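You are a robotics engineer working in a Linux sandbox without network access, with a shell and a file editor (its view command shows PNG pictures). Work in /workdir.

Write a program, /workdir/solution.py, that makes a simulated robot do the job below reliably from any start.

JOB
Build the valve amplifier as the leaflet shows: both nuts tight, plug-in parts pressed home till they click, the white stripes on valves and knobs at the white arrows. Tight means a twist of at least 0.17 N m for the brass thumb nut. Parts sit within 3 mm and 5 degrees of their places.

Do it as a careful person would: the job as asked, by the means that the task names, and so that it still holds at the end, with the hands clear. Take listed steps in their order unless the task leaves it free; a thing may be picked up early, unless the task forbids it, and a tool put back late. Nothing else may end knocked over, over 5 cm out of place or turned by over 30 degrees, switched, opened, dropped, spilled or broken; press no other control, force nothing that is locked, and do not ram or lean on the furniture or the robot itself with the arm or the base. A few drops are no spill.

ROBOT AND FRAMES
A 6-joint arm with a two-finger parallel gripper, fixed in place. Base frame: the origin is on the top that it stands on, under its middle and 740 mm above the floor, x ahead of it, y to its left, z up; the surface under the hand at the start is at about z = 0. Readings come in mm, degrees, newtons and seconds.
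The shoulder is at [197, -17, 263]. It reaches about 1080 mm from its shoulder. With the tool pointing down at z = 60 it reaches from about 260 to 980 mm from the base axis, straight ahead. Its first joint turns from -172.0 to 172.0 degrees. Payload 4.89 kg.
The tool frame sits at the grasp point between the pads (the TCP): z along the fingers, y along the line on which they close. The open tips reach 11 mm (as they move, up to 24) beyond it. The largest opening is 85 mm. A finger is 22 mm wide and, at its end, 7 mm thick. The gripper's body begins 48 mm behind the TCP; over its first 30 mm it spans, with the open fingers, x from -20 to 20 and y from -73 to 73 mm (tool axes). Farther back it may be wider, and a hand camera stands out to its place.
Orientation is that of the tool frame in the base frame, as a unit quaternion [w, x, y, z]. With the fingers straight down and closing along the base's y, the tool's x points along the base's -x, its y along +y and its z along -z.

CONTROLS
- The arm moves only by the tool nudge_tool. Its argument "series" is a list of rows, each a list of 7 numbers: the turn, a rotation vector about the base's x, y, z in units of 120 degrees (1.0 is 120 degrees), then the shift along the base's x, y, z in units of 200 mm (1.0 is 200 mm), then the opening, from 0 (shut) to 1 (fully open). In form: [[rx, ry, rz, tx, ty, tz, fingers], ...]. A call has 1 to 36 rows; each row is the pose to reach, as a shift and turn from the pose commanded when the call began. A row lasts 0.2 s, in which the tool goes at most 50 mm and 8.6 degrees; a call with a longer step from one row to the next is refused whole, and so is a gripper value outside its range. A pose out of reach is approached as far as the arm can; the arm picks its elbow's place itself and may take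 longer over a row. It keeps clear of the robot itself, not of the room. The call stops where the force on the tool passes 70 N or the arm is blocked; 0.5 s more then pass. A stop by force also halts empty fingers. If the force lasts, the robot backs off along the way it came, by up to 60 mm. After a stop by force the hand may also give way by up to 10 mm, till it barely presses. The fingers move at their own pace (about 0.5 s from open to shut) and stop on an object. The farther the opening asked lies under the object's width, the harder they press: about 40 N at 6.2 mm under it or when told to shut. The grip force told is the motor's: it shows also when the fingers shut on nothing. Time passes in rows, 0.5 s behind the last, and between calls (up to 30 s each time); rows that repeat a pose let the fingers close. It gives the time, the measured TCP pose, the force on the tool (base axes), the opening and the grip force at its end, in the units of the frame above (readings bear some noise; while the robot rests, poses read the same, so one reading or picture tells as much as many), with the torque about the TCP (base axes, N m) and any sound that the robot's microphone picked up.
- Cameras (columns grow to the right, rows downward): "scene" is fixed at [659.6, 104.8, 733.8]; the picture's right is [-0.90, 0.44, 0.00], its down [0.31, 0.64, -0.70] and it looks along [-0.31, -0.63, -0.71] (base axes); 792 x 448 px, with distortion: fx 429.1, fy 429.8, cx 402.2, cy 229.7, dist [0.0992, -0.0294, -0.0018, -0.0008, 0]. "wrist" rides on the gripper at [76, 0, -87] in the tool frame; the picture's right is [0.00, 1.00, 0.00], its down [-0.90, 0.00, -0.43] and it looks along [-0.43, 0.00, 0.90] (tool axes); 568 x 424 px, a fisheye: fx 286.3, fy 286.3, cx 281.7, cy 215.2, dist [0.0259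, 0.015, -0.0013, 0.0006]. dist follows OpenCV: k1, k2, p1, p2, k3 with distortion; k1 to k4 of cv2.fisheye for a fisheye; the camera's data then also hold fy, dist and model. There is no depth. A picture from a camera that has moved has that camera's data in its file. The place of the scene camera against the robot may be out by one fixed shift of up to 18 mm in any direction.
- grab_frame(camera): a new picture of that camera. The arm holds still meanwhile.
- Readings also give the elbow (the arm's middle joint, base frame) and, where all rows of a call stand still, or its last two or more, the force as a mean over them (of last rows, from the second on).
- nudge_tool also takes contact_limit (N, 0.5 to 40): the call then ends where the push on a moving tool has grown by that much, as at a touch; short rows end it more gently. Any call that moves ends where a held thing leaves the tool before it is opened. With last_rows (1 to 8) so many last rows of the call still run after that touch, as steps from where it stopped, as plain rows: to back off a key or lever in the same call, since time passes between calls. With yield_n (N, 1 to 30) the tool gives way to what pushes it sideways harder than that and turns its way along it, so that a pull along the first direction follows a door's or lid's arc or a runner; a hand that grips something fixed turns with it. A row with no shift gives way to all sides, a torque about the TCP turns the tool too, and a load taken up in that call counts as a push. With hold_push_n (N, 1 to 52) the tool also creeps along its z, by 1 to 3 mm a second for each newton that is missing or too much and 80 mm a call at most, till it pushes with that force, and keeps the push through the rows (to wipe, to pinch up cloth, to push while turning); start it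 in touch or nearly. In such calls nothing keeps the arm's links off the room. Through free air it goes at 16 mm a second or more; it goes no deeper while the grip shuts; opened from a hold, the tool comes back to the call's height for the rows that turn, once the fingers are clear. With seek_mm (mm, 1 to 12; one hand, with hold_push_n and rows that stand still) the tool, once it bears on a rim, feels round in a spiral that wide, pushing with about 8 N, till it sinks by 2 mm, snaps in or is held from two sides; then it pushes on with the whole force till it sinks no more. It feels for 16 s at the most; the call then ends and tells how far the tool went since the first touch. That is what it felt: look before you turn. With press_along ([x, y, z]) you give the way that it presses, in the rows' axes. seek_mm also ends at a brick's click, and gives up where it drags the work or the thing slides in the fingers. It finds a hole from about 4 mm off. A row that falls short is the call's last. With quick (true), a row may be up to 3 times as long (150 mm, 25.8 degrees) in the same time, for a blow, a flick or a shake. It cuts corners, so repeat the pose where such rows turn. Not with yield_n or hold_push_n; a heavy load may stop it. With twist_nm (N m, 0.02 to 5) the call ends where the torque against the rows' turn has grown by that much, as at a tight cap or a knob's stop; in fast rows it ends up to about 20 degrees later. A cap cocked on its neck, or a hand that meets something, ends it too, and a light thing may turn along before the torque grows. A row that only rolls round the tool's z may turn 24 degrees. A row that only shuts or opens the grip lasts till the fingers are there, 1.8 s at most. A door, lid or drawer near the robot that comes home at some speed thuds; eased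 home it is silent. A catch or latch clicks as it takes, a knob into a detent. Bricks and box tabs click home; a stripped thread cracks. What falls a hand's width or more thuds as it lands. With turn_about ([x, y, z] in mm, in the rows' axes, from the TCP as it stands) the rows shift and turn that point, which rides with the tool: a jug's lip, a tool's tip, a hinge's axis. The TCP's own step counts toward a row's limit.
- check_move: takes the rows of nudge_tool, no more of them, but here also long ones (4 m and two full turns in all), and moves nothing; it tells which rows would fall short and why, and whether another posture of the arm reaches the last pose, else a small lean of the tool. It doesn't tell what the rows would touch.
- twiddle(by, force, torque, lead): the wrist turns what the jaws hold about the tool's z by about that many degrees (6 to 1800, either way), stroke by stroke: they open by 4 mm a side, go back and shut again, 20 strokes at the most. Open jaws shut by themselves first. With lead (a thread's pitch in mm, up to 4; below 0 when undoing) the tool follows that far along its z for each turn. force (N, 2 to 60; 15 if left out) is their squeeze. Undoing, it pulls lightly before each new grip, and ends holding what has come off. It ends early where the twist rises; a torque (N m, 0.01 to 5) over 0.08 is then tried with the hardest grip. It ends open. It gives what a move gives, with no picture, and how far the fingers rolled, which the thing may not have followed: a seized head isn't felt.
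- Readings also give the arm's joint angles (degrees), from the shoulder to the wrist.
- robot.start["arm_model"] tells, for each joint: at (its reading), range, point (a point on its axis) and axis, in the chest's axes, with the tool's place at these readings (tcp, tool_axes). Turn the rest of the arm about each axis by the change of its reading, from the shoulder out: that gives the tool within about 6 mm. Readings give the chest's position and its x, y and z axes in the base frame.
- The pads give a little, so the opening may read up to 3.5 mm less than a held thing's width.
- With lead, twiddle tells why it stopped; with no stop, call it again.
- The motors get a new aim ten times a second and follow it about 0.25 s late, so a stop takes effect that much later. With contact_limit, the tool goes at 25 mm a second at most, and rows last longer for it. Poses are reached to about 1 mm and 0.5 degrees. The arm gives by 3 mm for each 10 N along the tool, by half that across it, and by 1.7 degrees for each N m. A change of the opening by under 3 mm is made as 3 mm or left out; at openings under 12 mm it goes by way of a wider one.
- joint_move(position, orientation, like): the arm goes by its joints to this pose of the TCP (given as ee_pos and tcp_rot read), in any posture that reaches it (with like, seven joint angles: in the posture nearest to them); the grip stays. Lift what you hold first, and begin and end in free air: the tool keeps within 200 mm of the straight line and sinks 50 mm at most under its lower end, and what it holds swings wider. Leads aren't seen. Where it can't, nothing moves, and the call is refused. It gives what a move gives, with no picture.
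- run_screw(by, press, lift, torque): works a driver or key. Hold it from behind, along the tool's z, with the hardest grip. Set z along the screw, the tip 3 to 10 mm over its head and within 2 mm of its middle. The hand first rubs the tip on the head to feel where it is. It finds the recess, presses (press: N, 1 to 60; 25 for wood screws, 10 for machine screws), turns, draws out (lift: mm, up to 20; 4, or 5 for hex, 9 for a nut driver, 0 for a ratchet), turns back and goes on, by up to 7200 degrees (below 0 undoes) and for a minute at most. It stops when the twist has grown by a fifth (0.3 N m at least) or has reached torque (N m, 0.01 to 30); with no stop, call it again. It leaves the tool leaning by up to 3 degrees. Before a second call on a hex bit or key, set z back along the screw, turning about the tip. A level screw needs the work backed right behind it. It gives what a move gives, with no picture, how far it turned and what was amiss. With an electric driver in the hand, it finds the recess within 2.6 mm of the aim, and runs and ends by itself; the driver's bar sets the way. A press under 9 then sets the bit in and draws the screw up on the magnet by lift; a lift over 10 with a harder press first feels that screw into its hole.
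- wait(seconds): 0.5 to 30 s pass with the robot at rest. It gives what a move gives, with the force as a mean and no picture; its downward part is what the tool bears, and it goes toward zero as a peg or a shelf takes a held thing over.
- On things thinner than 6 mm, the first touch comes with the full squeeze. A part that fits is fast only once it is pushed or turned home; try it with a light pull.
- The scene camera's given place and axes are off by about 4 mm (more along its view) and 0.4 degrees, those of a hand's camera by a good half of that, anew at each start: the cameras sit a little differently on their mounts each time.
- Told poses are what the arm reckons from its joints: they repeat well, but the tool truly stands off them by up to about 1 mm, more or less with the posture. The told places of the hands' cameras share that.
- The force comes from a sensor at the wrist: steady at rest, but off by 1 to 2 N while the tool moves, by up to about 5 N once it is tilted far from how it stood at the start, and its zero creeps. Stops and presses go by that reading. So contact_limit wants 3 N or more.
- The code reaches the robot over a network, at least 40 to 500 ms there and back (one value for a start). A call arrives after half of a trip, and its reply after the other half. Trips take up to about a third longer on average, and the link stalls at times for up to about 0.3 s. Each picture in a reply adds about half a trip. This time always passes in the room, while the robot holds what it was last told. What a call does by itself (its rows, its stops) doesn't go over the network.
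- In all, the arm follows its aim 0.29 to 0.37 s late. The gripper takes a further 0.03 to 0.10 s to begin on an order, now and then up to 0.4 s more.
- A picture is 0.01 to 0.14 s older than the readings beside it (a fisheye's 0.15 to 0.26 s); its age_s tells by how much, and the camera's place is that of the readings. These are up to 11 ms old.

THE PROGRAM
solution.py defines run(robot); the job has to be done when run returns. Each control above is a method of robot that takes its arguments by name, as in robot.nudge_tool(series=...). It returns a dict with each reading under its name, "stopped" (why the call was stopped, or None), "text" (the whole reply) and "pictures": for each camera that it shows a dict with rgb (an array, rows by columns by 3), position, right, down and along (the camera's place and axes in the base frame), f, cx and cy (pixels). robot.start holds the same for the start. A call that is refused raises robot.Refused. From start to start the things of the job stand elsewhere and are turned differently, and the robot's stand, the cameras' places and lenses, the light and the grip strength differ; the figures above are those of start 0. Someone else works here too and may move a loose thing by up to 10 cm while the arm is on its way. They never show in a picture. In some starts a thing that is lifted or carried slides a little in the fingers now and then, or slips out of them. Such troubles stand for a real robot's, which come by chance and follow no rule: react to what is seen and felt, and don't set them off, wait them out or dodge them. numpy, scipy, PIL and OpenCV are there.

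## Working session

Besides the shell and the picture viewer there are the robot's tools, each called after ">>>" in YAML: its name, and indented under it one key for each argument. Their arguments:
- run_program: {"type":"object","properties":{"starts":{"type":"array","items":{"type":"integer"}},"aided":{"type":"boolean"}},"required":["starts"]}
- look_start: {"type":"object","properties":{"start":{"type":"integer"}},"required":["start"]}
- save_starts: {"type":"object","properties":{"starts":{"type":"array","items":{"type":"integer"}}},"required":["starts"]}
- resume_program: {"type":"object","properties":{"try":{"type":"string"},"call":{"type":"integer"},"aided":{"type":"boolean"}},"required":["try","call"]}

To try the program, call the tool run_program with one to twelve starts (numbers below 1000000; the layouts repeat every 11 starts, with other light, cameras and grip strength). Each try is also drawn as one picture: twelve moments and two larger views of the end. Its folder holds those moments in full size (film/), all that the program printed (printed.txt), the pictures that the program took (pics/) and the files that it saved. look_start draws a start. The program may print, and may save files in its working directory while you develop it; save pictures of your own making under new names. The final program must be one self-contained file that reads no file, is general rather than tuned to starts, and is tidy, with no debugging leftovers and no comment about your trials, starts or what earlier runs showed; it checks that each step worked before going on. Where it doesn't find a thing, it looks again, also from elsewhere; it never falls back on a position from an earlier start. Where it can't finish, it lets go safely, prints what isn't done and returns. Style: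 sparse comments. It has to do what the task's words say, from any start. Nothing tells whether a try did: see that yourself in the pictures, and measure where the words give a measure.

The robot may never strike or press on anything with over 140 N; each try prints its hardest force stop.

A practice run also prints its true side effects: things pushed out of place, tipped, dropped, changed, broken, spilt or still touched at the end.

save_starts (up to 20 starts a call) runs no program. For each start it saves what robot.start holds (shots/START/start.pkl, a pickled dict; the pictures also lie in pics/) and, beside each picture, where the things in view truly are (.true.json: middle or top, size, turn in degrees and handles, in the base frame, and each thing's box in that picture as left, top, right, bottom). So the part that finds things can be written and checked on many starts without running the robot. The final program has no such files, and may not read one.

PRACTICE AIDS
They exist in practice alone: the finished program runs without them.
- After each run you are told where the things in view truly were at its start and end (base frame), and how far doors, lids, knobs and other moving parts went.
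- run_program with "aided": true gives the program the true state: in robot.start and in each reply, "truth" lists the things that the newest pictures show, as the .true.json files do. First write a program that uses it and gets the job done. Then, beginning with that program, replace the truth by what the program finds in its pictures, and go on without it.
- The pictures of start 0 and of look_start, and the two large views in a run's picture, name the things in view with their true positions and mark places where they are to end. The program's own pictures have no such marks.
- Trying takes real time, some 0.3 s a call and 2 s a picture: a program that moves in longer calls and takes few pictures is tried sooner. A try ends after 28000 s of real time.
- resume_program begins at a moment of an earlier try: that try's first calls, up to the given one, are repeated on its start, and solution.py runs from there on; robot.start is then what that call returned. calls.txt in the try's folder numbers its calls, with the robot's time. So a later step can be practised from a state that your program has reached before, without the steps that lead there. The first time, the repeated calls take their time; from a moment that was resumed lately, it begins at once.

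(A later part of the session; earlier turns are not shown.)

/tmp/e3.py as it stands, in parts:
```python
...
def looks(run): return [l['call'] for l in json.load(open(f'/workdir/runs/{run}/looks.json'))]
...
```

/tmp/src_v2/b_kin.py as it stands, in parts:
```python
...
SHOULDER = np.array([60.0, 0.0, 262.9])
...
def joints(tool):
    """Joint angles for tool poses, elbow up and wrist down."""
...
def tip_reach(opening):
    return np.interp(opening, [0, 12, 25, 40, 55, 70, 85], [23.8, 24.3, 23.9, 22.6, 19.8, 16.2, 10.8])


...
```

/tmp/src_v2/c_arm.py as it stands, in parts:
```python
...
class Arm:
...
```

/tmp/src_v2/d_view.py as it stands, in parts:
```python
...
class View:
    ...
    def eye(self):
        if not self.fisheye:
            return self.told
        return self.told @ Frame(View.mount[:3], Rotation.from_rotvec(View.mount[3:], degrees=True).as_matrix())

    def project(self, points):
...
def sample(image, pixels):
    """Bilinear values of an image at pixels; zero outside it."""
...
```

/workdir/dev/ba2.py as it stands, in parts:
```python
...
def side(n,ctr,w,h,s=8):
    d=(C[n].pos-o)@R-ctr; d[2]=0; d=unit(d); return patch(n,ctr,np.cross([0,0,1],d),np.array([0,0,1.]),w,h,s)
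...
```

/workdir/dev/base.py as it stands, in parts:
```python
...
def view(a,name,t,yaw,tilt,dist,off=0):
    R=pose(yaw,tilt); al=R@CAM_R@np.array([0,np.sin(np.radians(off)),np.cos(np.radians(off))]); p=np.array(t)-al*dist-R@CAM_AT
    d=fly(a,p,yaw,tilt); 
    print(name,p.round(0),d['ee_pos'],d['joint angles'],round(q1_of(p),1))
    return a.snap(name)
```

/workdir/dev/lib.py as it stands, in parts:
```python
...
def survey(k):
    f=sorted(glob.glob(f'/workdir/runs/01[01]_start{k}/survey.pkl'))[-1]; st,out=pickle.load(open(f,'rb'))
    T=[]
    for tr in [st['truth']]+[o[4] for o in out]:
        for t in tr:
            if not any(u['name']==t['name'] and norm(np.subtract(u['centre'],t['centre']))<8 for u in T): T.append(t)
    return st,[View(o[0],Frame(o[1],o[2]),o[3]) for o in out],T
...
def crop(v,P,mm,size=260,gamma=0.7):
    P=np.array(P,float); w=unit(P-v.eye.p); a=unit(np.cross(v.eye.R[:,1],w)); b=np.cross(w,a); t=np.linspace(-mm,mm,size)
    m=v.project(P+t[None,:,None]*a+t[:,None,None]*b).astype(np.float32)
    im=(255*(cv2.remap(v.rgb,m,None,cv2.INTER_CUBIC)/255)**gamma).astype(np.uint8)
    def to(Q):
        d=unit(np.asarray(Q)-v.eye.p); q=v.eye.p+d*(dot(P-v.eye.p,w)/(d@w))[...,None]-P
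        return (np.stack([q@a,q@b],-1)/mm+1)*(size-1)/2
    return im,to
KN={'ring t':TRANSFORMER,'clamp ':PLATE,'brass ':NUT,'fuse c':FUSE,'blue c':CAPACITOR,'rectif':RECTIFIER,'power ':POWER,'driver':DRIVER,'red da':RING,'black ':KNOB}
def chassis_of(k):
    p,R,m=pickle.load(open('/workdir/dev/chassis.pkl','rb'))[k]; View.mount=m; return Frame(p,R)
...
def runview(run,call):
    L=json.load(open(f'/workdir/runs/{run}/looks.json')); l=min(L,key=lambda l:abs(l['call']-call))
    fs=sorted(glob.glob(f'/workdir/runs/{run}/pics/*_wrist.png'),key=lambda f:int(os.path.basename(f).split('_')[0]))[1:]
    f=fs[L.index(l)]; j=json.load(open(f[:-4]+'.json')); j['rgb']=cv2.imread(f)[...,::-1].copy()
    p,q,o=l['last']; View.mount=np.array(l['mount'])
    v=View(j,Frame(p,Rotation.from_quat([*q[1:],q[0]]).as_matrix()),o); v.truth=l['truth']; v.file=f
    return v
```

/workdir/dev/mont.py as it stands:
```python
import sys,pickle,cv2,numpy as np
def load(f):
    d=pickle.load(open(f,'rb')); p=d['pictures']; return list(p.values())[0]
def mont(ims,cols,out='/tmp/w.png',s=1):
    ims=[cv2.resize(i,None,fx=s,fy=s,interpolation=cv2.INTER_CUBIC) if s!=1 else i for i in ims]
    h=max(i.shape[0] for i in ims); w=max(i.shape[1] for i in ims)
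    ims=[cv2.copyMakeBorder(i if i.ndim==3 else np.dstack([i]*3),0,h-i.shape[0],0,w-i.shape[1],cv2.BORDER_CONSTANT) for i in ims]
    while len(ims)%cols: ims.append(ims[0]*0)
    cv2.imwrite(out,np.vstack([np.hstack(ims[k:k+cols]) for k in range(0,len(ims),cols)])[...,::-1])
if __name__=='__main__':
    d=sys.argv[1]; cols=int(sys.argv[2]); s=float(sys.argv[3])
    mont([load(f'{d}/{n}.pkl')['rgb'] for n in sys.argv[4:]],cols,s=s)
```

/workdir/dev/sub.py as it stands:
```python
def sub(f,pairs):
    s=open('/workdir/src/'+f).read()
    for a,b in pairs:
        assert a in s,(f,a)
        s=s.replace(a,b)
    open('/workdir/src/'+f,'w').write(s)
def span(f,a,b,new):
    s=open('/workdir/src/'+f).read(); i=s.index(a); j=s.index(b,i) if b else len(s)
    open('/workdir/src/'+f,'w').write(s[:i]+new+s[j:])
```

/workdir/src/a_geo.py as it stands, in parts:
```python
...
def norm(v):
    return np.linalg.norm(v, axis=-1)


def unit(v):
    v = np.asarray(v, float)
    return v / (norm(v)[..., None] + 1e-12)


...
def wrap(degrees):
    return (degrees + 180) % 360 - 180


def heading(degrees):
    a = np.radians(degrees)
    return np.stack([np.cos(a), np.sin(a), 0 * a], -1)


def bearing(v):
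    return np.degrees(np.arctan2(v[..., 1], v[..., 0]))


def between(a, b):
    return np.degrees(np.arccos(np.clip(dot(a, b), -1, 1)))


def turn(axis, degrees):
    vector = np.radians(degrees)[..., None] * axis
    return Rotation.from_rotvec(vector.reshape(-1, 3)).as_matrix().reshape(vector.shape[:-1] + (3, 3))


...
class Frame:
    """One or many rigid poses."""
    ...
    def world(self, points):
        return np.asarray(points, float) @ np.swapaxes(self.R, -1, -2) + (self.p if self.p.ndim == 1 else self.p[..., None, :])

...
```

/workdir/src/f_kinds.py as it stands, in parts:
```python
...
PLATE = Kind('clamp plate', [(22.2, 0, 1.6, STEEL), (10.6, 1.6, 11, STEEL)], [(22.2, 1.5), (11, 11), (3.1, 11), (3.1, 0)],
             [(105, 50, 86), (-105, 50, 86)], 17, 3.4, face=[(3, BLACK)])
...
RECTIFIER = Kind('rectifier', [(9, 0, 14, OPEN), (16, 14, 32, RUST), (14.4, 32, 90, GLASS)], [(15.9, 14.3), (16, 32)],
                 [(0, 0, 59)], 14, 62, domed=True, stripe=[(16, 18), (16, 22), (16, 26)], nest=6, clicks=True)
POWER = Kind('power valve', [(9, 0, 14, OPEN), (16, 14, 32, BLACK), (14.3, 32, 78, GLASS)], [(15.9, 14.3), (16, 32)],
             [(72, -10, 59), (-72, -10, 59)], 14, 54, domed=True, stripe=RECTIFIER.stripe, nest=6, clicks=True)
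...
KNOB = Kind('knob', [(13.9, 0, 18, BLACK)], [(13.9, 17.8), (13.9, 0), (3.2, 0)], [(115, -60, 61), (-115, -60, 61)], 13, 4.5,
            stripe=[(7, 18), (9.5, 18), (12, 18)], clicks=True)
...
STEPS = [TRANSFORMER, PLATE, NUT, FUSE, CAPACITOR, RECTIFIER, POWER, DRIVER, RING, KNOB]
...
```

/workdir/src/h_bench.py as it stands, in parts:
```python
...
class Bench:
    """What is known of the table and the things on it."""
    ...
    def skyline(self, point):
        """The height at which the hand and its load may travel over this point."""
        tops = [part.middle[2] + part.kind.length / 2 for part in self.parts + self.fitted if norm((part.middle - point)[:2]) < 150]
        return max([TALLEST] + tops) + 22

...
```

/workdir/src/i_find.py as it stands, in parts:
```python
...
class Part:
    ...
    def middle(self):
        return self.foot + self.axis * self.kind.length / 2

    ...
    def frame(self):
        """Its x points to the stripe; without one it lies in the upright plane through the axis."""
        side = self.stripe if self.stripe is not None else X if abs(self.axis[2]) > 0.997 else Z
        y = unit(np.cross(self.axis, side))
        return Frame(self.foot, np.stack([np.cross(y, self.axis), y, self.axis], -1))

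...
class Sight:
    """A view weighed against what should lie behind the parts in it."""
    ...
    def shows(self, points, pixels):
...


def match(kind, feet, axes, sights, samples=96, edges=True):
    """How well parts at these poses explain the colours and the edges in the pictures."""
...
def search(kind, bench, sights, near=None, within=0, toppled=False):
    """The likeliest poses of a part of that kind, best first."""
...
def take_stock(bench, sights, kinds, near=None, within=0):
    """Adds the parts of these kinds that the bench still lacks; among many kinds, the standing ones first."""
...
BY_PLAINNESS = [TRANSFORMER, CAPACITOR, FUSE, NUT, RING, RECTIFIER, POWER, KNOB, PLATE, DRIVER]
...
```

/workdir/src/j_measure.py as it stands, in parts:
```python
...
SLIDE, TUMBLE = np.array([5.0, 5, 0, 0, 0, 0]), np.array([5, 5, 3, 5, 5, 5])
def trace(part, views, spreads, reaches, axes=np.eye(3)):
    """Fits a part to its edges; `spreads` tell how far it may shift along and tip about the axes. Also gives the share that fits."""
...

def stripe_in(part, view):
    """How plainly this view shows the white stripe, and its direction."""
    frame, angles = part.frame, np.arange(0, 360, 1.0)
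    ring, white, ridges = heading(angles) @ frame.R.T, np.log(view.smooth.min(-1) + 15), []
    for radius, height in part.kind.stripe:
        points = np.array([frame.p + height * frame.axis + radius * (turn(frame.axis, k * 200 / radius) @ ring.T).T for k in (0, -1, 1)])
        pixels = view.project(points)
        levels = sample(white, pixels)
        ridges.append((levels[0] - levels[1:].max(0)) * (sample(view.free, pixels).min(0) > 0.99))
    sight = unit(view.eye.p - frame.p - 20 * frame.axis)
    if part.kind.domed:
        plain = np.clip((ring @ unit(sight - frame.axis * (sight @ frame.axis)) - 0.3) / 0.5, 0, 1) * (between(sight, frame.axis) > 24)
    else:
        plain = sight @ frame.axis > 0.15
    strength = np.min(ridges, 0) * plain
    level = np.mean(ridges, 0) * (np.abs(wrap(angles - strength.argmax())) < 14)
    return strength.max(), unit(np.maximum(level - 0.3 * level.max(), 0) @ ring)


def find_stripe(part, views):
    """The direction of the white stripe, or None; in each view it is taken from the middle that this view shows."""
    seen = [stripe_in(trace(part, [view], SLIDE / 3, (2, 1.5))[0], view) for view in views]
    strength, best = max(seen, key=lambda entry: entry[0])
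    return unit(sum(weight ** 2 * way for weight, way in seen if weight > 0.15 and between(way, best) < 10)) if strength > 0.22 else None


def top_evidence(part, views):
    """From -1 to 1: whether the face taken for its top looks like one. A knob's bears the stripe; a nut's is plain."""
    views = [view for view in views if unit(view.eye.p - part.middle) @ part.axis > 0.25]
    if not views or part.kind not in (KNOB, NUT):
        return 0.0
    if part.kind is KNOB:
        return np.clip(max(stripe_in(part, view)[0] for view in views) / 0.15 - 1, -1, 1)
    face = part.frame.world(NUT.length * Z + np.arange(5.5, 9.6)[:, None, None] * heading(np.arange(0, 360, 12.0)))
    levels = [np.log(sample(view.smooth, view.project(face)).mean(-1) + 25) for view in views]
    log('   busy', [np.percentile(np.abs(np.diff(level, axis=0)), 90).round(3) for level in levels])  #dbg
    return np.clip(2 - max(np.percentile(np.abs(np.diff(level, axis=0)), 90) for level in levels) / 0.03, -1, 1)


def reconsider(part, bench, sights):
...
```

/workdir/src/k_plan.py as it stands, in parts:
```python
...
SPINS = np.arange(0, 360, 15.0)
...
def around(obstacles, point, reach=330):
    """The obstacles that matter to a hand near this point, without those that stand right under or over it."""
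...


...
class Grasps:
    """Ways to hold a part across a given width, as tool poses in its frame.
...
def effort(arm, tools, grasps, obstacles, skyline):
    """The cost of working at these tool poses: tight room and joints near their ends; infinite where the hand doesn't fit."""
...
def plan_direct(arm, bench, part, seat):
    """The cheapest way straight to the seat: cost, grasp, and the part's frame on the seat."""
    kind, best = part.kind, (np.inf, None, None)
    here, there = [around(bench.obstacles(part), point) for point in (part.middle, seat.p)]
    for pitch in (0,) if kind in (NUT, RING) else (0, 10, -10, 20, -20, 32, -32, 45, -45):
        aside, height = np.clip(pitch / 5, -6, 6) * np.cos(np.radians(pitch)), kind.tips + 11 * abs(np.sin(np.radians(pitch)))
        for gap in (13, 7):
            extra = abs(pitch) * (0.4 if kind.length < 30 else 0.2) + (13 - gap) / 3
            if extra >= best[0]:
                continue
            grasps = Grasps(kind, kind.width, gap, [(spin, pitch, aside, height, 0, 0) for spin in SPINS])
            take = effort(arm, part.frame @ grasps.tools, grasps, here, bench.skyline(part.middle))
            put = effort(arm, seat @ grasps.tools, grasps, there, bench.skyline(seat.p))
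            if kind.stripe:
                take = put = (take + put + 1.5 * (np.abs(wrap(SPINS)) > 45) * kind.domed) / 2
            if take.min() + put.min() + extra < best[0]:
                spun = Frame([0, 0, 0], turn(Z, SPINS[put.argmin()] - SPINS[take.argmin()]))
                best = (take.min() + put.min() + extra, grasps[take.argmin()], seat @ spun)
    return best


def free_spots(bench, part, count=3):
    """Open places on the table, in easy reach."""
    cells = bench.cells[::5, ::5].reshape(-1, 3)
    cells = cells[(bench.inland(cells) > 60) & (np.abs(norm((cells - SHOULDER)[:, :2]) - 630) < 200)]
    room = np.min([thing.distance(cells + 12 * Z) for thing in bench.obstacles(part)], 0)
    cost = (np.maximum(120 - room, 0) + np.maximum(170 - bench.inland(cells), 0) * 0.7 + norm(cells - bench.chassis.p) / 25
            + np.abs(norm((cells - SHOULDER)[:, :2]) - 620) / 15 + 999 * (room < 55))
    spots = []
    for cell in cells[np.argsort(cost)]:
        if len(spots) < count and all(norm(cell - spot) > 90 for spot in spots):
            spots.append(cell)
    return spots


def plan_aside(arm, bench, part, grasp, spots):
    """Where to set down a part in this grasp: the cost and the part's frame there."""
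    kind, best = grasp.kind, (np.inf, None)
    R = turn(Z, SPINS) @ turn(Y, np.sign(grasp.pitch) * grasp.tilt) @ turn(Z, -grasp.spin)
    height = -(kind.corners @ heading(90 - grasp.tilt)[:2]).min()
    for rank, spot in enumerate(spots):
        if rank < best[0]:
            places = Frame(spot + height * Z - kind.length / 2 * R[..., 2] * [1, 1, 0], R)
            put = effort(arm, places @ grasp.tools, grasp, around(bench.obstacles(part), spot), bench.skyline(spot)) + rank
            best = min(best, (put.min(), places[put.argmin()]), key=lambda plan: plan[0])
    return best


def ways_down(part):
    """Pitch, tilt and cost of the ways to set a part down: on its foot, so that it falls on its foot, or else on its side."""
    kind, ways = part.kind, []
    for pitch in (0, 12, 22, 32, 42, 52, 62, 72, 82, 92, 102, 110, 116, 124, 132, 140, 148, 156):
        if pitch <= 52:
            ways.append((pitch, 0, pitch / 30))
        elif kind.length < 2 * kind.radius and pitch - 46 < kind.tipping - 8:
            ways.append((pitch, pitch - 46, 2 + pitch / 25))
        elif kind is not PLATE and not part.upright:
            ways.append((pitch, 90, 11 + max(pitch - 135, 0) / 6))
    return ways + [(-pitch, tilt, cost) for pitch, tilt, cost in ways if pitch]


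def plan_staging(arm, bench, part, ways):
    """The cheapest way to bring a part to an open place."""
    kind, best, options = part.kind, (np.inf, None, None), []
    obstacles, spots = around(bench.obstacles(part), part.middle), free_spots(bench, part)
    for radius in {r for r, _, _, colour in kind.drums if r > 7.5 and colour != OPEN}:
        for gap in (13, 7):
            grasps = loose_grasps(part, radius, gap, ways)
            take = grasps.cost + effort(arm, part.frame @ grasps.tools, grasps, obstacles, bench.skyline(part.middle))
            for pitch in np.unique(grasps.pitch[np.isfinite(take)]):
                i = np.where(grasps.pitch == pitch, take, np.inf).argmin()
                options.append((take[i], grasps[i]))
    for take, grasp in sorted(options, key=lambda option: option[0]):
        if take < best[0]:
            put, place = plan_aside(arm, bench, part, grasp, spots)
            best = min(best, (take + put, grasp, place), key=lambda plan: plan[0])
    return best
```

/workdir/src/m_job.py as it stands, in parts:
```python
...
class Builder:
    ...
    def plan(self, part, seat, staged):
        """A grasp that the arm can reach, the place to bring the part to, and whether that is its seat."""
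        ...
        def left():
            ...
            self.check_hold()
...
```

```bash
cd /workdir && cat > /tmp/a3.py <<'EOF'
exec(open('/workdir/dev/lib.py').read())
def log(*a): pass
import re
ims=[]
for run in ('017_start3','017_start6','015_start10','017_start8'):
    f=f'runs/{run}/log.txt' if os.path.exists(f'runs/{run}/log.txt') else f'runs/{run}/printed.txt'
    for l in open(f):
        m=re.match(r'\S+ #(\d+) (hold|after) <(knob|power|recti) \[([^\]]*)\]',l)
        if not m or 'ax[' in l and not re.search(r'1\.  \]|1\.\]',l): continue
        c=int(m[1]); kind={'knob':KNOB,'power':POWER,'recti':RECTIFIER}[m[3]]; mid=np.array(m[4].split(),float)
        if mid[2]<66 or kind is RECTIFIER and mid[2]<100: continue
        v=runview(run,c); p=Part(kind,mid-Z*kind.length/2)
        T=[t for t in v.truth if norm(t['centre']-mid)<6 and KN.get(t['name'][:6]) is kind]
        q,_=trace(p,[v],np.array([1.7,1.7,1.7,0,0,0]),(2,1.5))
        s,w=stripe_in(q,v); s2=find_stripe(p,[v])
        print(run,c,m[2],m[3],'truth',T and wrap(T[0]['yaw']-90),f'{s:.2f} {bearing(w):.1f}',s2 is not None and round(bearing(s2),1),'cam',round(bearing(v.eye.p-mid)),(q.foot-p.foot))
        if kind is KNOB or m[2]=='hold': ims.append(crop(v,p.foot+Z*(14 if kind is KNOB else 22),22,200)[0])
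mont(ims,6)
EOF
python3 /tmp/a3.py
```

```text
017_start3 400 hold recti truth [] 0.03 -89.6 False cam -139 [ 0.72  0.56 -0.13]
017_start3 409 after recti truth [] 0.00 -5.2 False cam -138 [ 0.28 -0.3   0.36]
017_start3 455 hold power truth -94.0 0.36 -96.2 -98.0 cam -49 [ 0.64 -0.09  0.83]
017_start3 463 after power truth -94.0 -0.00 0.0 False cam -49 [-0.08  0.23 -0.55]
017_start3 536 hold power truth -95.0 0.57 -93.3 -93.6 cam -49 [ 0.64 -0.03  0.37]
017_start3 546 after power truth -95.0 -0.00 0.0 False cam -48 [-0.09  0.15 -0.35]
017_start3 735 hold knob truth -95.0 0.02 14.5 False cam -4 [0.53 0.19 1.02]
017_start3 745 after knob truth -95.0 1.22 -97.0 -97.1 cam -3 [-0.15 -0.11 -0.47]
017_start3 764 hold knob truth [] 0.02 34.0 False cam 12 [ 0.51  0.36 -0.01]
017_start3 773 after knob truth [] 1.28 -90.5 -90.1 cam 11 [-0.2  -0.01 -0.29]
017_start6 426 hold recti truth [] 0.82 4.6 4.8 cam -27 [ 0.38 -0.37  0.28]
017_start6 435 after recti truth [] -0.00 7.3 False cam -26 [-0.3   0.04 -0.41]
017_start6 455 hold power truth 0.0 0.19 -6.2 False cam 48 [0.48 0.17 0.38]
017_start6 462 after power truth -1.0 0.00 -5.1 False cam 48 [-0.26 -0.17 -0.55]
017_start6 482 hold power truth 1.0 1.36 1.2 1.3 cam -12 [ 0.1   0.07 -0.05]
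017_start6 492 after power truth 1.0 0.87 0.6 0.7 cam -13 [-1.12  0.5  -1.1 ]
017_start6 699 hold knob truth 2.0 0.01 84.0 False cam 93 [ 0.34 -0.29 -0.75]
017_start6 710 after knob truth 2.0 0.89 0.7 1.2 cam 94 [ 0.12 -0.3  -0.75]
017_start6 730 hold knob truth [] 0.65 6.4 6.9 cam -177 [ 0.54 -0.14 -0.97]
017_start6 740 after knob truth [] 0.58 6.7 6.7 cam -177 [-0.25  0.03  0.5 ]
015_start10 422 hold recti truth [] 0.30 89.2 89.3 cam 137 [ 0.31 -0.21  0.04]
015_start10 431 after recti truth [] -0.00 11.7 False cam 138 [-0.21  0.1   0.3 ]
015_start10 481 hold power truth 94.0 0.36 94.0 96.7 cam 48 [0.71 0.68 1.26]
015_start10 492 after power truth 94.0 -0.00 0.0 False cam 48 [-0.18 -0.03 -0.25]
015_start10 536 hold power truth 93.0 0.36 90.9 90.8 cam 138 [ 0.61 -0.05  0.04]
015_start10 545 after power truth 93.0 -0.00 7.6 False cam 138 [ 0.53 -0.33 -0.7 ]
015_start10 667 hold knob truth 91.0 0.47 88.2 88.2 cam 138 [ 1.01 -0.17 -0.48]
015_start10 677 after knob truth 91.0 0.78 88.4 88.5 cam 138 [ 0.32 -0.37 -1.19]
015_start10 698 hold knob truth [] 0.00 6.6 False cam -177 [0.47 0.75 0.58]
015_start10 707 after knob truth [] 0.58 92.6 92.6 cam -177 [-0.26  0.09  0.26]
017_start8 416 hold recti truth [] 0.38 80.8 80.6 cam 129 [-0.01 -0.44  0.6 ]
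017_start8 425 after recti truth [] 0.00 1.6 False cam 128 [-0.14 -0.02  0.03]
017_start8 445 hold power truth 76.0 1.45 76.6 76.6 cam 85 [ 0.55 -0.58 -0.74]
017_start8 455 after power truth 76.0 1.17 75.2 75.1 cam 85 [-0.06 -0.91 -0.78]
```

View /tmp/w.png

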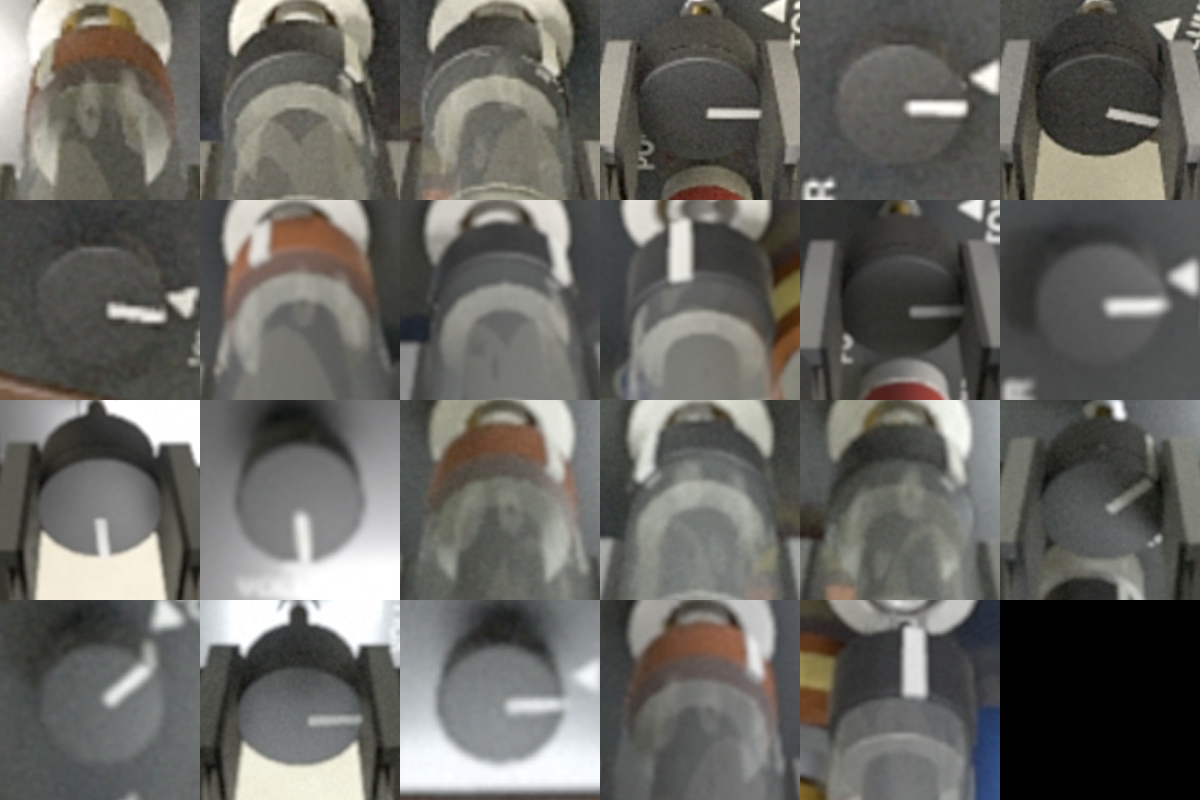

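```bash
cd /workdir && cat > /tmp/b0.py <<'EOF'
exec(open('/workdir/dev/lib.py').read())
def log(*a): pass
import types
N={q.name:q for q in STEPS}
def bench(k,parts=True):
    f=f'/tmp/B{k}.pkl'; F=chassis_of(k)
    if not os.path.exists(f):
        st,V,T=survey(k); B=Bench(F,V); take_stock(B,[Sight(v,B) for v in V],BY_PLAINNESS)
        d=dict(B.__dict__); d['parts']=[(p.kind.name,p.foot,p.axis) for p in B.parts]
        pickle.dump(d,open(f,'wb'))
    B=Bench.__new__(Bench); B.__dict__=pickle.load(open(f,'rb')); B.parts=[Part(N[n],f,a) for n,f,a in B.parts]
    return B
def fake_arm():
    a=Arm.__new__(Arm); a.failed=[]; a.asked=85; a.load=None; a.opening=85; return a
def advance(B,kind):
    for q in STEPS[:STEPS.index(kind)]:
        B.parts=[p for p in B.parts if p.kind is not q]; B.fitted+=[Part(q,B.chassis.world(s)) for s in q.seats]
def lying(kind,spot,yaw):
    ax=heading(float(yaw)); return Part(kind,spot+kind.radius*Z-ax*kind.length/2,ax)
EOF
cat > /tmp/b1.py <<'EOF'
exec(open('/tmp/b0.py').read())
k,kind=int(sys.argv[1]),eval(sys.argv[2])
B=bench(k); advance(B,kind); arm=fake_arm(); spot=free_spots(B,None)[0]; print(kind.name,spot,free_spots(B,None))
for rel in range(0,360,30):
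    p=lying(kind,spot,bearing(spot-SHOULDER)+rel); t0=time.time()
    c,g,pl=plan_staging(arm,B,p,[w for w in ways_down(p) if w[1]<90])
    print(rel,round(c,1),g and g.rows,g and joints(p.frame@g.tools).round(),g and joints(pl@g.tools).round(),f'{time.time()-t0:.1f}')
EOF
export OMP_NUM_THREADS=1; (python3 /tmp/b1.py 8 POWER > /tmp/o1.txt 2>&1 &); python3 /tmp/b1.py 2 FUSE; sleep 5; cat /tmp/o1.txt
```

```text
fuse carrier [787.42  74.93   0.  ] [array([787.42,  74.93,   0.  ]), array([747.42, -65.07,   0.  ]), array([827.42, 194.93,   0.  ])]
0 inf None None None 0.1
30 5.5 [  0.   -52.     1.    12.     0.     5.09] [  2.  73.  34.  74. 110. -28.] [ 12.  63.  68. 117. 141. 108.] 0.1
60 5.5 [  0.   -42.     2.    12.     0.     5.07] [  8.  69.  47.  85. 129. -46.] [  9.  57.  82. 144. 132.  83.] 0.2
90 5.5 [180.    42.    -2.    12.     0.     5.07] [ 11.  60.  75. 130. 138.  97.] [  5.  74.  32.  72. 116. -32.] 0.2
120 5.9 [  0.   -52.     1.    12.     0.     5.09] [   6.   54.   93.  168.  122. -126.] [ 12.  63.  68. 117. 141. 108.] 0.1
150 inf None None None 0.1
180 inf None None None 0.1
210 inf None None None 0.1
240 inf None None None 0.1
270 inf None None None 0.1
300 inf None None None 0.1
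330 5.5 [  0.   -52.     1.    12.     0.     5.09] [-8. 73. 32. 69. 80. 13.] [ 12.  63.  68. 117. 141. 108.] 0.1
power valve [ 231.31 -723.98    0.  ] [array([ 231.31, -723.98,    0.  ]), array([ 331.31, -743.98,    0.  ]), array([ 171.31, -803.98,    0.  ])]
0 inf None None None 0.4
30 5.1 [ -7.5  -52.    -2.    21.     0.     4.63] [-79.  68.  44.  81. 115. -23.] [-72.  66.  58. 102. 138. 118.] 0.5
60 4.1 [  0.  -42.   -4.   39.    0.    3.6] [-75.  71.  44.  84. 129. -47.] [-74.  56.  75. 130. 132.  92.] 0.9
90 4.0 [180.    52.     5.    39.     0.     3.54] [-75.  58.  75. 131. 128.  92.] [-74.  71.  41.  78. 132. -45.] 0.6
120 4.5 [  0.   -52.    -6.    24.     0.     3.69] [ -78.   56.   89.  167.  122. -127.] [-72.  65.  59. 102. 139. 118.] 0.4
150 5.1 [  0.   -52.    -5.    39.     0.     3.54] [ -82.   54.  100.  189.  105. -160.] [-72.  64.  59. 101. 139. 118.] 0.4
180 3.8 [180.    52.     5.    39.     0.     3.54] [-90.  53. 104. 194.  82. -10.] [-74.  71.  41.  78. 132. -45.] 0.4
210 11.4 [202.5   52.    -3.    15.     0.     8.97] [-89.  55. 102. 199.  79. -46.] [-72.  66.  57. 102. 138. -61.] 0.3
240 inf None None None 0.2
270 9.5 [157.5   52.    -3.    15.     0.     8.97] [ -95.   66.   50.   82.   61. -109.] [-72.  66.  57. 102. 138. -61.] 0.3
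300 4.0 [  0.   -52.    -5.    39.     0.     3.54] [-95.  65.  51.  86.  66.  35.] [-72.  64.  59. 101. 139. 118.] 0.4
330 5.0 [  7.5  -52.    -2.    21.     0.     4.63] [-92.  69.  42.  74.  75.   7.] [-72.  66.  58. 102. 138. 118.] 0.3
```

```bash
cd /workdir && cat > /tmp/ed3.py <<'EOF'
exec(open('/workdir/dev/sub.py').read())
span('k_plan.py',"def ways_down(part):","def plan_staging",'''def ways_down(part):
    """Pitch, tilt and cost of the ways to set a part down: on its foot, so that it falls on its foot, or else on its side."""
    kind, ways = part.kind, []
    for pitch in (0, 12, 22, 32, 42, 52, 62, 72, 82, 92, 102, 110, 116, 124, 132, 140, 148, 156):
        if pitch <= 72:
            ways.append((pitch, 0, pitch / 30 + max(pitch - 52, 0) / 10))
        if kind.length < 2 * kind.radius and 6 < pitch - 46 < kind.tipping - 8:
            ways.append((pitch, pitch - 46, 2 + pitch / 25))
        elif pitch > 52 and kind is not PLATE and not part.upright:
            ways.append((pitch, 90, 18 + max(pitch - 135, 0) / 6))
    return ways + [(-pitch, tilt, cost) for pitch, tilt, cost in ways if pitch]


''')
sub('k_plan.py',[("""            for pitch in np.unique(grasps.pitch[np.isfinite(take)]):
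                i = np.where(grasps.pitch == pitch, take, np.inf).argmin()
""","""            for pitch, tilt in set(zip(grasps.pitch, grasps.tilt)):
                i = np.where((grasps.pitch == pitch) & (grasps.tilt == tilt), take, np.inf).argmin()
"""),
("""    \"\"\"Where to set down a part in this grasp: the cost and the part's frame there.\"\"\"""",
"""    \"\"\"Where to set down a part in this grasp: the cost and its frame there. One that lies is best stood up from the arm's left.\"\"\""""),
("""bench.skyline(spot)) + rank
""","""bench.skyline(spot)) + rank
            put += (grasp.tilt == 90) * np.abs(wrap(bearing(R[..., 2]) - bearing(spot - SHOULDER) - 90)) / 12
""")])
EOF
python3 /tmp/ed3.py; export OMP_NUM_THREADS=1; (python3 /tmp/b1.py 8 POWER > /tmp/o1.txt 2>&1 &); python3 /tmp/b1.py 2 FUSE; sleep 8; cat /tmp/o1.txt
cat > /tmp/b2.py <<'EOF'
exec(open('/tmp/b0.py').read())
arm=fake_arm()
for k in map(int,sys.argv[1:]):
    out=[]
    for kind in STEPS:
        if kind is PLATE: continue
        B=bench(k); advance(B,kind); cs=[]
        for spot in free_spots(B,None)[:2]:
            for rel in (75,105):
                p=lying(kind,spot,bearing(spot-SHOULDER)+rel)
                cs.append(plan_staging(arm,B,p,[w for w in ways_down(p) if w[1]<90])[0])
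        out.append(kind.name[:5]+' '+'/'.join(f'{c:.0f}' for c in cs))
    print(k,*out,flush=True)
EOF
(python3 /tmp/b2.py 0 1 2 3 4 > /tmp/o1.txt 2>&1 &); python3 /tmp/b2.py 5 6 7 8 9 10; cat /tmp/o1.txt
```

```text
fuse carrier [787.42  74.93   0.  ] [array([787.42,  74.93,   0.  ]), array([747.42, -65.07,   0.  ]), array([827.42, 194.93,   0.  ])]
0 10.2 [180.    72.     2.    13.     0.     7.44] [ -4.  59.  60. 102.  93. 171.] [ 14.  71.  58.  91. 157. -50.] 0.3
30 5.5 [  0.   -52.     1.    12.     0.     5.09] [  2.  73.  34.  74. 110. -28.] [ 12.  63.  68. 117. 141. 108.] 0.2
60 5.5 [  0.   -42.     2.    12.     0.     5.07] [  8.  69.  47.  85. 129. -46.] [  9.  57.  82. 144. 132.  83.] 0.2
90 5.5 [180.    42.    -2.    12.     0.     5.07] [ 11.  60.  75. 130. 138.  97.] [  5.  74.  32.  72. 116. -32.] 0.3
120 5.9 [  0.   -52.     1.    12.     0.     5.09] [   6.   54.   93.  168.  122. -126.] [ 12.  63.  68. 117. 141. 108.] 0.2
150 inf None None None 0.1
180 inf None None None 0.1
210 inf None None None 0.1
240 inf None None None 0.1
270 inf None None None 0.1
300 6.9 [180.    62.     0.    14.     0.     6.27] [ -12.   59.   63.  100.   71. -141.] [ 12.  74.  43.  77. 142. -43.] 0.2
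330 5.5 [  0.   -52.     1.    12.     0.     5.09] [-8. 73. 32. 69. 80. 13.] [ 12.  63.  68. 117. 141. 108.] 0.2
power valve [ 231.31 -723.98    0.  ] [array([ 231.31, -723.98,    0.  ]), array([ 331.31, -743.98,    0.  ]), array([ 171.31, -803.98,    0.  ])]
0 5.4 [  0.   -62.    -7.    42.     0.     4.91] [-86.  68.  41.  81.  94.  -8.] [-70.  68.  53.  89. 146. 127.] 0.8
30 5.1 [ -7.5  -52.    -2.    21.     0.     4.63] [-79.  68.  44.  81. 115. -23.] [-72.  66.  58. 102. 138. 118.] 0.9
60 4.1 [  0.  -42.   -4.   39.    0.    3.6] [-75.  71.  44.  84. 129. -47.] [-74.  56.  75. 130. 132.  92.] 1.3
90 4.0 [180.    52.     5.    39.     0.     3.54] [-75.  58.  75. 131. 128.  92.] [-74.  71.  41.  78. 132. -45.] 0.9
120 4.5 [  0.   -52.    -6.    24.     0.     3.69] [ -78.   56.   89.  167.  122. -127.] [-72.  65.  59. 102. 139. 118.] 0.8
150 5.1 [  0.   -52.    -5.    39.     0.     3.54] [ -82.   54.  100.  189.  105. -160.] [-72.  64.  59. 101. 139. 118.] 0.8
180 3.8 [180.    52.     5.    39.     0.     3.54] [-90.  53. 104. 194.  82. -10.] [-74.  71.  41.  78. 132. -45.] 0.8
210 5.3 [180.    62.     7.    27.     0.     5.02] [-93.  50.  96. 166.  70. -43.] [-70.  69.  52.  90. 146. -53.] 0.6
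240 6.5 [180.    62.     6.    21.     0.     5.12] [-95.  51.  88. 145.  63. -77.] [-70.  70.  52.  90. 146. -53.] 0.7
270 5.6 [180.    62.     7.    27.     0.     5.02] [ -95.   54.   77.  121.   64. -111.] [-70.  69.  52.  90. 146. -53.] 0.7
300 4.0 [  0.   -52.    -5.    39.     0.     3.54] [-95.  65.  51.  86.  66.  35.] [-72.  64.  59. 101. 139. 118.] 0.9
330 5.0 [  7.5  -52.    -2.    21.     0.     4.63] [-92.  69.  42.  74.  75.   7.] [-72.  66.  58. 102. 138. 118.] 0.9
5 ring  4/4/4/4 thumb 7/7/7/7 fuse  5/5/5/5 capac 4/4/4/4 recti 4/4/4/4 power 4/4/4/4 drive 5/6/5/5 dampe 5/6/5/5 knob 4/6/4/4
6 ring  4/4/4/4 thumb 8/8/7/8 fuse  6/6/6/6 capac 4/4/4/4 recti 4/4/4/4 power 4/4/4/4 drive 4/4/4/4 dampe 5/5/5/5 knob 4/4/4/4
7 ring  4/6/7/7 thumb 8/9/11/13 fuse  6/9/6/5 capac 4/5/4/4 recti 4/5/4/4 power 4/5/4/4 drive 4/6/4/4 dampe 5/6/5/5 knob 4/7/4/5
8 ring  inf/inf/inf/inf thumb 7/8/10/11 fuse  6/5/6/6 capac 4/4/4/4 recti 4/4/4/4 power 4/4/4/5 drive 5/6/5/6 dampe 5/6/5/6 knob 4/6/4/6
9 ring  5/5/4/4 thumb 7/8/9/8 fuse  5/5/6/6 capac 4/4/4/5 recti 4/4/4/4 power 4/4/4/5 drive 4/6/4/6 dampe 5/6/5/6 knob 4/6/4/6
10 ring  4/4/4/4 thumb 7/9/9/9 fuse  6/6/6/6 capac 4/4/4/4 recti 4/4/4/4 power 4/5/4/4 drive 5/6/5/5 dampe 5/6/5/5 knob 4/6/4/4
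0 ring  4/4/4/4 thumb 9/9/7/7 fuse  6/6/5/5 capac 5/5/4/4 recti 4/4/4/4 power 4/4/4/4 drive 5/5/4/4 dampe 5/5/5/5 knob 5/5/4/4
1 ring  inf/inf/6/9 thumb inf/inf/8/8 fuse  inf/inf/6/6 capac inf/inf/5/5 recti inf/inf/5/5 power inf/inf/5/5 drive inf/inf/6/7 dampe inf/inf/6/8 knob inf/inf/5/7
2 ring  4/4/5/10 thumb 9/9/9/inf fuse  6/6/6/inf capac 4/4/5/inf recti 4/4/5/inf power 4/4/5/inf drive 5/5/5/inf dampe 5/5/6/inf knob 4/5/5/20
3 ring  4/4/inf/inf thumb 7/8/7/8 fuse  5/5/5/5 capac 4/4/4/4 recti 4/4/4/4 power 4/4/4/5 drive 5/6/5/6 dampe 5/6/5/6 knob 4/5/4/5
4 ring  4/4/4/4 thumb 7/8/7/7 fuse  5/5/5/5 capac 4/4/4/4 recti 4/4/4/4 power 4/4/4/4 drive 4/6/4/6 dampe 5/7/5/5 knob 4/5/4/7
```

```bash
cd /workdir && cat > /tmp/ed4.py <<'EOF'
exec(open('/workdir/dev/sub.py').read())
span('k_plan.py',"def plan_aside(","def ways_down",'''def plan_aside(arm, bench, part, grasp, spots):
    """Where to set down a part in this grasp: the cost and its frame there. It is laid only so that it can be stood up next."""
    kind, best = grasp.kind, (np.inf, None)
    R = turn(Z, SPINS) @ turn(Y, np.sign(grasp.pitch) * grasp.tilt) @ turn(Z, -grasp.spin)
    height = -(kind.corners @ heading(90 - grasp.tilt)[:2]).min()
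    righting = Grasps(kind, grasp.width, 13, (0, -52, 0, kind.balance, 0, 0))
    for rank, spot in enumerate(spots):
        if rank < best[0]:
            places, obstacles = Frame(spot + height * Z - kind.length / 2 * R[..., 2] * [1, 1, 0], R), around(bench.obstacles(part), spot)
            put = effort(arm, places @ grasp.tools, grasp, obstacles, bench.skyline(spot)) + rank
            if grasp.tilt == 90:
                lying = Frame(places.p, turn(Z, bearing(places.axis)) @ np.array([Z, -Y, X]).T)
                put += np.minimum(effort(arm, lying @ righting.tools, righting, obstacles, bench.skyline(spot)), 15)
                put += np.abs(wrap(bearing(places.axis) - bearing(spot - SHOULDER) - 90)) / 45
            best = min(best, (put.min(), places[put.argmin()]), key=lambda plan: plan[0])
    return best


''')
sub('k_plan.py',[("def free_spots(bench, part, count=3):","def free_spots(bench, part):"),("len(spots) < count and","len(spots) < 5 and"),
("""            extra = abs(pitch) * (0.4 if kind.length < 30 else 0.2) + (13 - gap) / 3
""","""            extra = abs(pitch) * (0.4 if kind.length < 30 else 0.15) + (13 - gap) / 3
"""),
("""                take = put = (take + put + 1.5 * (np.abs(wrap(SPINS)) > 45) * kind.domed) / 2
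""","""                stripe_shown = np.cos(np.radians(SPINS)) * np.sin(np.radians(27 - 0.85 * pitch))
                take = put = (take + put + np.clip(40 * (0.48 - stripe_shown), 0, 9) * kind.domed) / 2
""")])
span('j_measure.py',"def stripe_in(part, view):","def top_evidence",'''def stripe_in(part, view):
    """How plainly this view shows the white stripe, and its direction."""
    frame, angles = part.frame, np.arange(0, 360, 1.0)
    ring, white, ridges = heading(angles) @ frame.R.T, np.log(view.smooth.min(-1) + 15), []
    for radius, height in part.kind.stripe:
        points = np.array([frame.p + height * frame.axis + radius * (turn(frame.axis, k * 200 / radius) @ ring.T).T for k in (0, -1, 1)])
        levels = sample(white, view.project(points))
        ridges.append((levels[0] - levels[1:].max(0)) * (levels.min(0) > 0))
    sight = unit(view.eye.p - frame.p - 20 * frame.axis)
    if part.kind.domed:
        plain = np.clip((ring @ unit(sight - frame.axis * (sight @ frame.axis)) - 0.3) / 0.5, 0, 1) * (between(sight, frame.axis) > 24)
    else:
        plain = sight @ frame.axis > 0.15
    strength = np.min(ridges, 0) * plain
    level = np.mean(ridges, 0) * (np.abs(wrap(angles - strength.argmax())) < 14)
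    way = unit(np.maximum(level - 0.3 * level.max(), 0) @ ring)
    return strength.max(), way if part.kind.domed else stripe_run(part, view, way)


def stripe_run(part, view, way):
    """The direction of a stripe on a flat top, by a line through its middle."""
    radii, offsets = np.arange(3, 12.1, 0.5), np.arange(-3, 3.01, 0.1)
    for _ in range(2):
        across = np.cross(part.axis, way)
        points = part.foot + part.kind.length * part.axis + radii[:, None, None] * way + offsets[:, None] * across
        levels = sample(view.smooth.min(-1), view.project(points))
        weights = np.maximum(levels - (levels.max(1) + np.percentile(levels, 25, 1))[:, None] / 2, 0)
        way = unit(way + across * np.polyfit(radii, weights @ offsets / (weights.sum(1) + 1e-6), 1)[0])
    return way


def find_stripe(part, views, faintest=0.22):
    """The direction of the white stripe, or None; in each view it is taken from the middle that this view shows."""
    seen = [stripe_in(trace(part, [view], SLIDE / 3, (2, 1.5))[0], view) for view in views]
    strength, best = max(seen, key=lambda entry: entry[0])
    return unit(sum(weight ** 2 * way for weight, way in seen if weight > 0.15 and between(way, best) < 10)) if strength > faintest else None


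''')
EOF
python3 /tmp/ed4.py; python3 /tmp/a3.py | grep knob
cat > /tmp/a4.py <<'EOF'
exec(open('/workdir/dev/lib.py').read())
def log(*a): pass
for run in ('017_start3','017_start6','015_start10','017_start8','016_start0'):
    L=json.load(open(f'runs/{run}/looks.json')); E={'knob':[],'powe':[]}
    for l in L[20:]:
        if not l['truth']: continue
        for t in l['truth']:
            kind=KN.get(t['name'][:6])
            if kind in (KNOB,POWER) and t['tilt']==0 and norm(np.array(t['centre'])-l['last'][0])<200:
                v=runview(run,l['call']); p=Part(kind,np.array(t['centre'])-Z*kind.length/2)
                if sample(v.free,v.project(p.foot[None]+18*Z))[0]<0.5 or norm(v.eye.p-p.foot)>260: continue
                q=trace(p,[v],SLIDE/3,(2,1.5))[0]; s,w=stripe_in(q,v)
                if s>0.15: E[kind.name[:4]].append(f"{wrap(bearing(w)-t['yaw']+90):.1f}({s:.1f})")
    for k in E: print(run,k,*E[k])
EOF
python3 /tmp/a4.py
```

```text
017_start3 735 hold knob truth -95.0 1.31 -95.0 -95.0 cam -4 [0.53 0.19 1.02]
017_start3 745 after knob truth -95.0 1.22 -95.7 -95.7 cam -3 [-0.15 -0.11 -0.47]
017_start3 764 hold knob truth [] 1.33 -93.9 -93.9 cam 12 [ 0.51  0.36 -0.01]
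017_start3 773 after knob truth [] 1.28 -87.9 -87.9 cam 11 [-0.2  -0.01 -0.29]
017_start6 699 hold knob truth 2.0 0.82 2.4 2.4 cam 93 [ 0.34 -0.29 -0.75]
017_start6 710 after knob truth 2.0 0.89 2.4 2.4 cam 94 [ 0.12 -0.3  -0.75]
017_start6 730 hold knob truth [] 0.65 6.5 6.4 cam -177 [ 0.54 -0.14 -0.97]
017_start6 740 after knob truth [] 0.58 6.9 6.9 cam -177 [-0.25  0.03  0.5 ]
015_start10 667 hold knob truth 91.0 0.54 92.0 92.0 cam 138 [ 1.01 -0.17 -0.48]
015_start10 677 after knob truth 91.0 0.78 91.0 91.1 cam 138 [ 0.32 -0.37 -1.19]
015_start10 698 hold knob truth [] 0.42 95.9 95.8 cam -177 [0.47 0.75 0.58]
015_start10 707 after knob truth [] 0.58 95.0 95.0 cam -177 [-0.26  0.09  0.26]
017_start3 knob -0.5(0.8) -0.4(0.8) -0.0(1.3) -0.0(1.3) -0.7(1.2)
017_start3 powe -2.8(0.3) -1.6(0.4) -0.0(0.8) -1.2(0.4) 0.9(0.4) 0.8(0.9) 1.3(0.9)
017_start6 knob -0.2(1.1) -1.1(1.0) -0.4(0.8) -0.6(0.6) -0.2(0.9) 0.1(0.8) -0.1(0.7) -0.1(0.8) -0.3(0.6) 0.4(0.9)
017_start6 powe 2.0(0.9) -2.4(0.2) -3.3(0.9) -3.9(0.2) -1.2(0.7) 1.7(1.2) 0.2(1.3) -0.5(0.9)
015_start10 knob 0.4(0.9) 0.3(1.1) -2.7(0.3) 0.0(1.1) 1.7(0.5) 1.0(0.5) 0.1(0.8)
015_start10 powe 1.6(0.3) -1.6(0.4) -5.1(0.3) -6.5(0.2) -2.1(0.4) -2.7(0.4) 0.3(0.8) -3.5(0.4) 1.1(0.7) -5.0(0.4) -2.1(0.8)
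017_start8 knob
017_start8 powe -1.3(1.3) -1.4(1.5) -0.4(1.1)
016_start0 knob 0.2(1.1)
016_start0 powe
```

```bash
cd /workdir && cat > /tmp/a5.py <<'EOF'
exec(open('/workdir/dev/lib.py').read())
def log(*a): pass
import re
for run,lo in (('017_start3',746),('017_start6',711),('015_start10',678)):
    f=f'runs/{run}/log.txt' if os.path.exists(f'runs/{run}/log.txt') else f'runs/{run}/printed.txt'
    lines=[l for l in open(f) if re.match(r'\S+ #(\d+)',l) and int(re.match(r'\S+ #(\d+)',l)[1])>=lo and 'rival' not in l]
    print(''.join(l[:170].rstrip()+'\n' for l in lines))
    mid=np.array(re.search(r'near <knob \[([^\]]*)\]',''.join(lines))[1].split(),float)
    for l in json.load(open(f'runs/{run}/looks.json')):
        if l['call']<lo: continue
        v=runview(run,l['call'])
        if v.opening<35:
            p=Part(KNOB,v.tool.p+Z*(-tip_reach(27.8)-4.5))
        else: p=Part(KNOB,mid-9*Z)
        s=find_stripe(p,[v])
        if s is not None: print('   ',l['call'],round(v.opening),round(bearing(s),1),'rel',round(wrap(bearing(s)-bearing(v.tool.R[:,0])),1))
EOF
python3 /tmp/a5.py
```

```text
1513s #749 study <knob [ 437.4 -141.1    9. ] s6.6> [6.8, 5.5]
1513s #749 stripe 97.21
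1513s #749 plan True 0.47 [105.    0.    0.    4.5   0.    0. ] 13 [ 183.49 -487.74   61.  ] [-39.92  24.8  140.16 164.95  90.   -62.12] [-91.24  22.7  122.99 145.7   90.
1518s #753 near <knob [ 437.5 -141.1    9. ] s6.6> [ 0.08 -0.03  0.  ] 6.25 0.78
1523s #757 grip 28.00 [ 0.2 -0.1  0.5] [ 0.07 -0.   -0.16]
1534s #762 local [ 0.32  0.08 -0.  ] 0.42 0.91
1536s #764 hold <knob [ 183.7 -488.5   95.1] s6.6 ax[-0.  0.  1.]> change [ 0.29  0.18 -0.  ]
1536s #764 local [0. 0. 0.] 0.00 None
1539s #766   at [-0.13  0.45 -9.  ] [-0.4 -0.8 -0.3]  STOP
1542s #767   at [-0.2   0.33 -1.2 ] [ 0.1 -0.8  1.2]  STOP
1542s #767   at [-0.2   0.33 -1.2 ] [ 0.1 -0.8  1.2]  STOP
1545s #768 IN knob -7.20 snap
1551s #773 after <knob [ 183.5 -487.8   69.2] s0.0> [-0.02 -0.06 -0.76] 0.52 3.85 want y -94.14
1554s #774 END cpu 99.36

    747 85 95.0 rel 80.1
    749 85 95.6 rel -69.3
    753 41 96.9 rel -105.3
    762 28 -94.2 rel -105.2
    764 28 -93.9 rel -104.9
1564s #714 study <knob [ 393.  -207.9    9. ] s6.7> [6.1, 6.5]
1564s #714 stripe -107.35
1564s #714 plan True 0.46 [180.    0.    0.    4.5   0.    0. ] 13 [ 304.92 -671.89   61.  ] [-51.94  24.2  141.81 166.02  90.    55.42] [-80.77  43.5   84.26 127.76  90.
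1571s #718 near <knob [ 392.7 -207.5    9. ] s6.7> [-0.25  0.34  0.  ] 7.46 0.62
1581s #724 grip 27.80 [ 0.3 -0.2  0.7] [0.47 0.73 0.74]
1588s #728 local [ 0.23  0.35 -0.  ] 0.39 0.75
1591s #730 hold <knob [ 305.2 -671.5   95. ] s6.7> change [-0.06 -0.11 -0.  ]
1591s #730 local [0. 0. 0.] 0.00 None
1598s #734   at [ 0.09  0.29 -9.5 ] [ 0.2 -0.4 -0.3]  STOP
1600s #735   at [ 0.43  0.3  -1.5 ] [-0.4 -0.2  1.7]  STOP
1600s #735   at [ 0.43  0.3  -1.5 ] [-0.4 -0.2  1.7]  STOP
1603s #736 IN knob -3.00 snap
1608s #740 after <knob [ 304.8 -671.9   68.2] s0.0> [-0.13  0.03 -1.81] 0.78 5.58 want y 1.09
1611s #741 END cpu 85.17

    712 85 -102.6 rel 137.3
    714 85 -103.0 rel -88.0
    718 41 -102.4 rel -175.1
    728 28 6.5 rel -174.7
    730 28 6.5 rel -174.5
1421s #679 study <knob [ 391.8 -103.5    9. ] s5.9> 6.04 0.67 -8.17
1428s #682 study <knob [ 391.7 -103.6    9. ] s6.5> 6.46 0.64 -7.81
1428s #682 plan True 0.43 [90.   0.   0.   0.   4.5  0. ] 13 [ 396.22 -454.73   61.  ] [-40.03  21.9  148.99 170.9   90.    57.78] [-67.23  28.56 112.53 141.09  90.   -70
1433s #686 near <knob [ 391.3 -103.5    9. ] s6.5> [-0.32  0.11 -0.  ] 7.09 0.59
1442s #692 grip 27.80 [-0.8  0.   0.6] [ 0.06 -0.34  0.64]
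1450s #696 local [ 0.29  0.99 -0.01] 1.07 0.63
1453s #698 hold <knob [ 396.4 -454.    95.3] s6.5> change [1.12 0.06 0.  ]
1453s #698 local [0. 0. 0.] 0.00 None
1460s #702   at [ 0.04 -0.23  1.1 ] [-0.6  0.   1. ]
1460s #702   at [ 0.04 -0.23  1.1 ] [-0.6  0.   1. ]
1460s #702   at [ 0.04 -0.23  1.1 ] [-0.6  0.   1. ]
1463s #703 IN knob -3.30 snap
1468s #707 after <knob [ 396.2 -454.5   68.6] s0.0> [-0.06  0.23 -1.44] 0.76 2.84 want y -266.28
1470s #708 END cpu 58.35

    679 85 -10.3 rel 79.9
    682 85 -5.2 rel -95.3
    686 41 -7.2 rel -89.3
    696 28 96.0 rel -87.3
    698 28 96.2 rel -87.6
```

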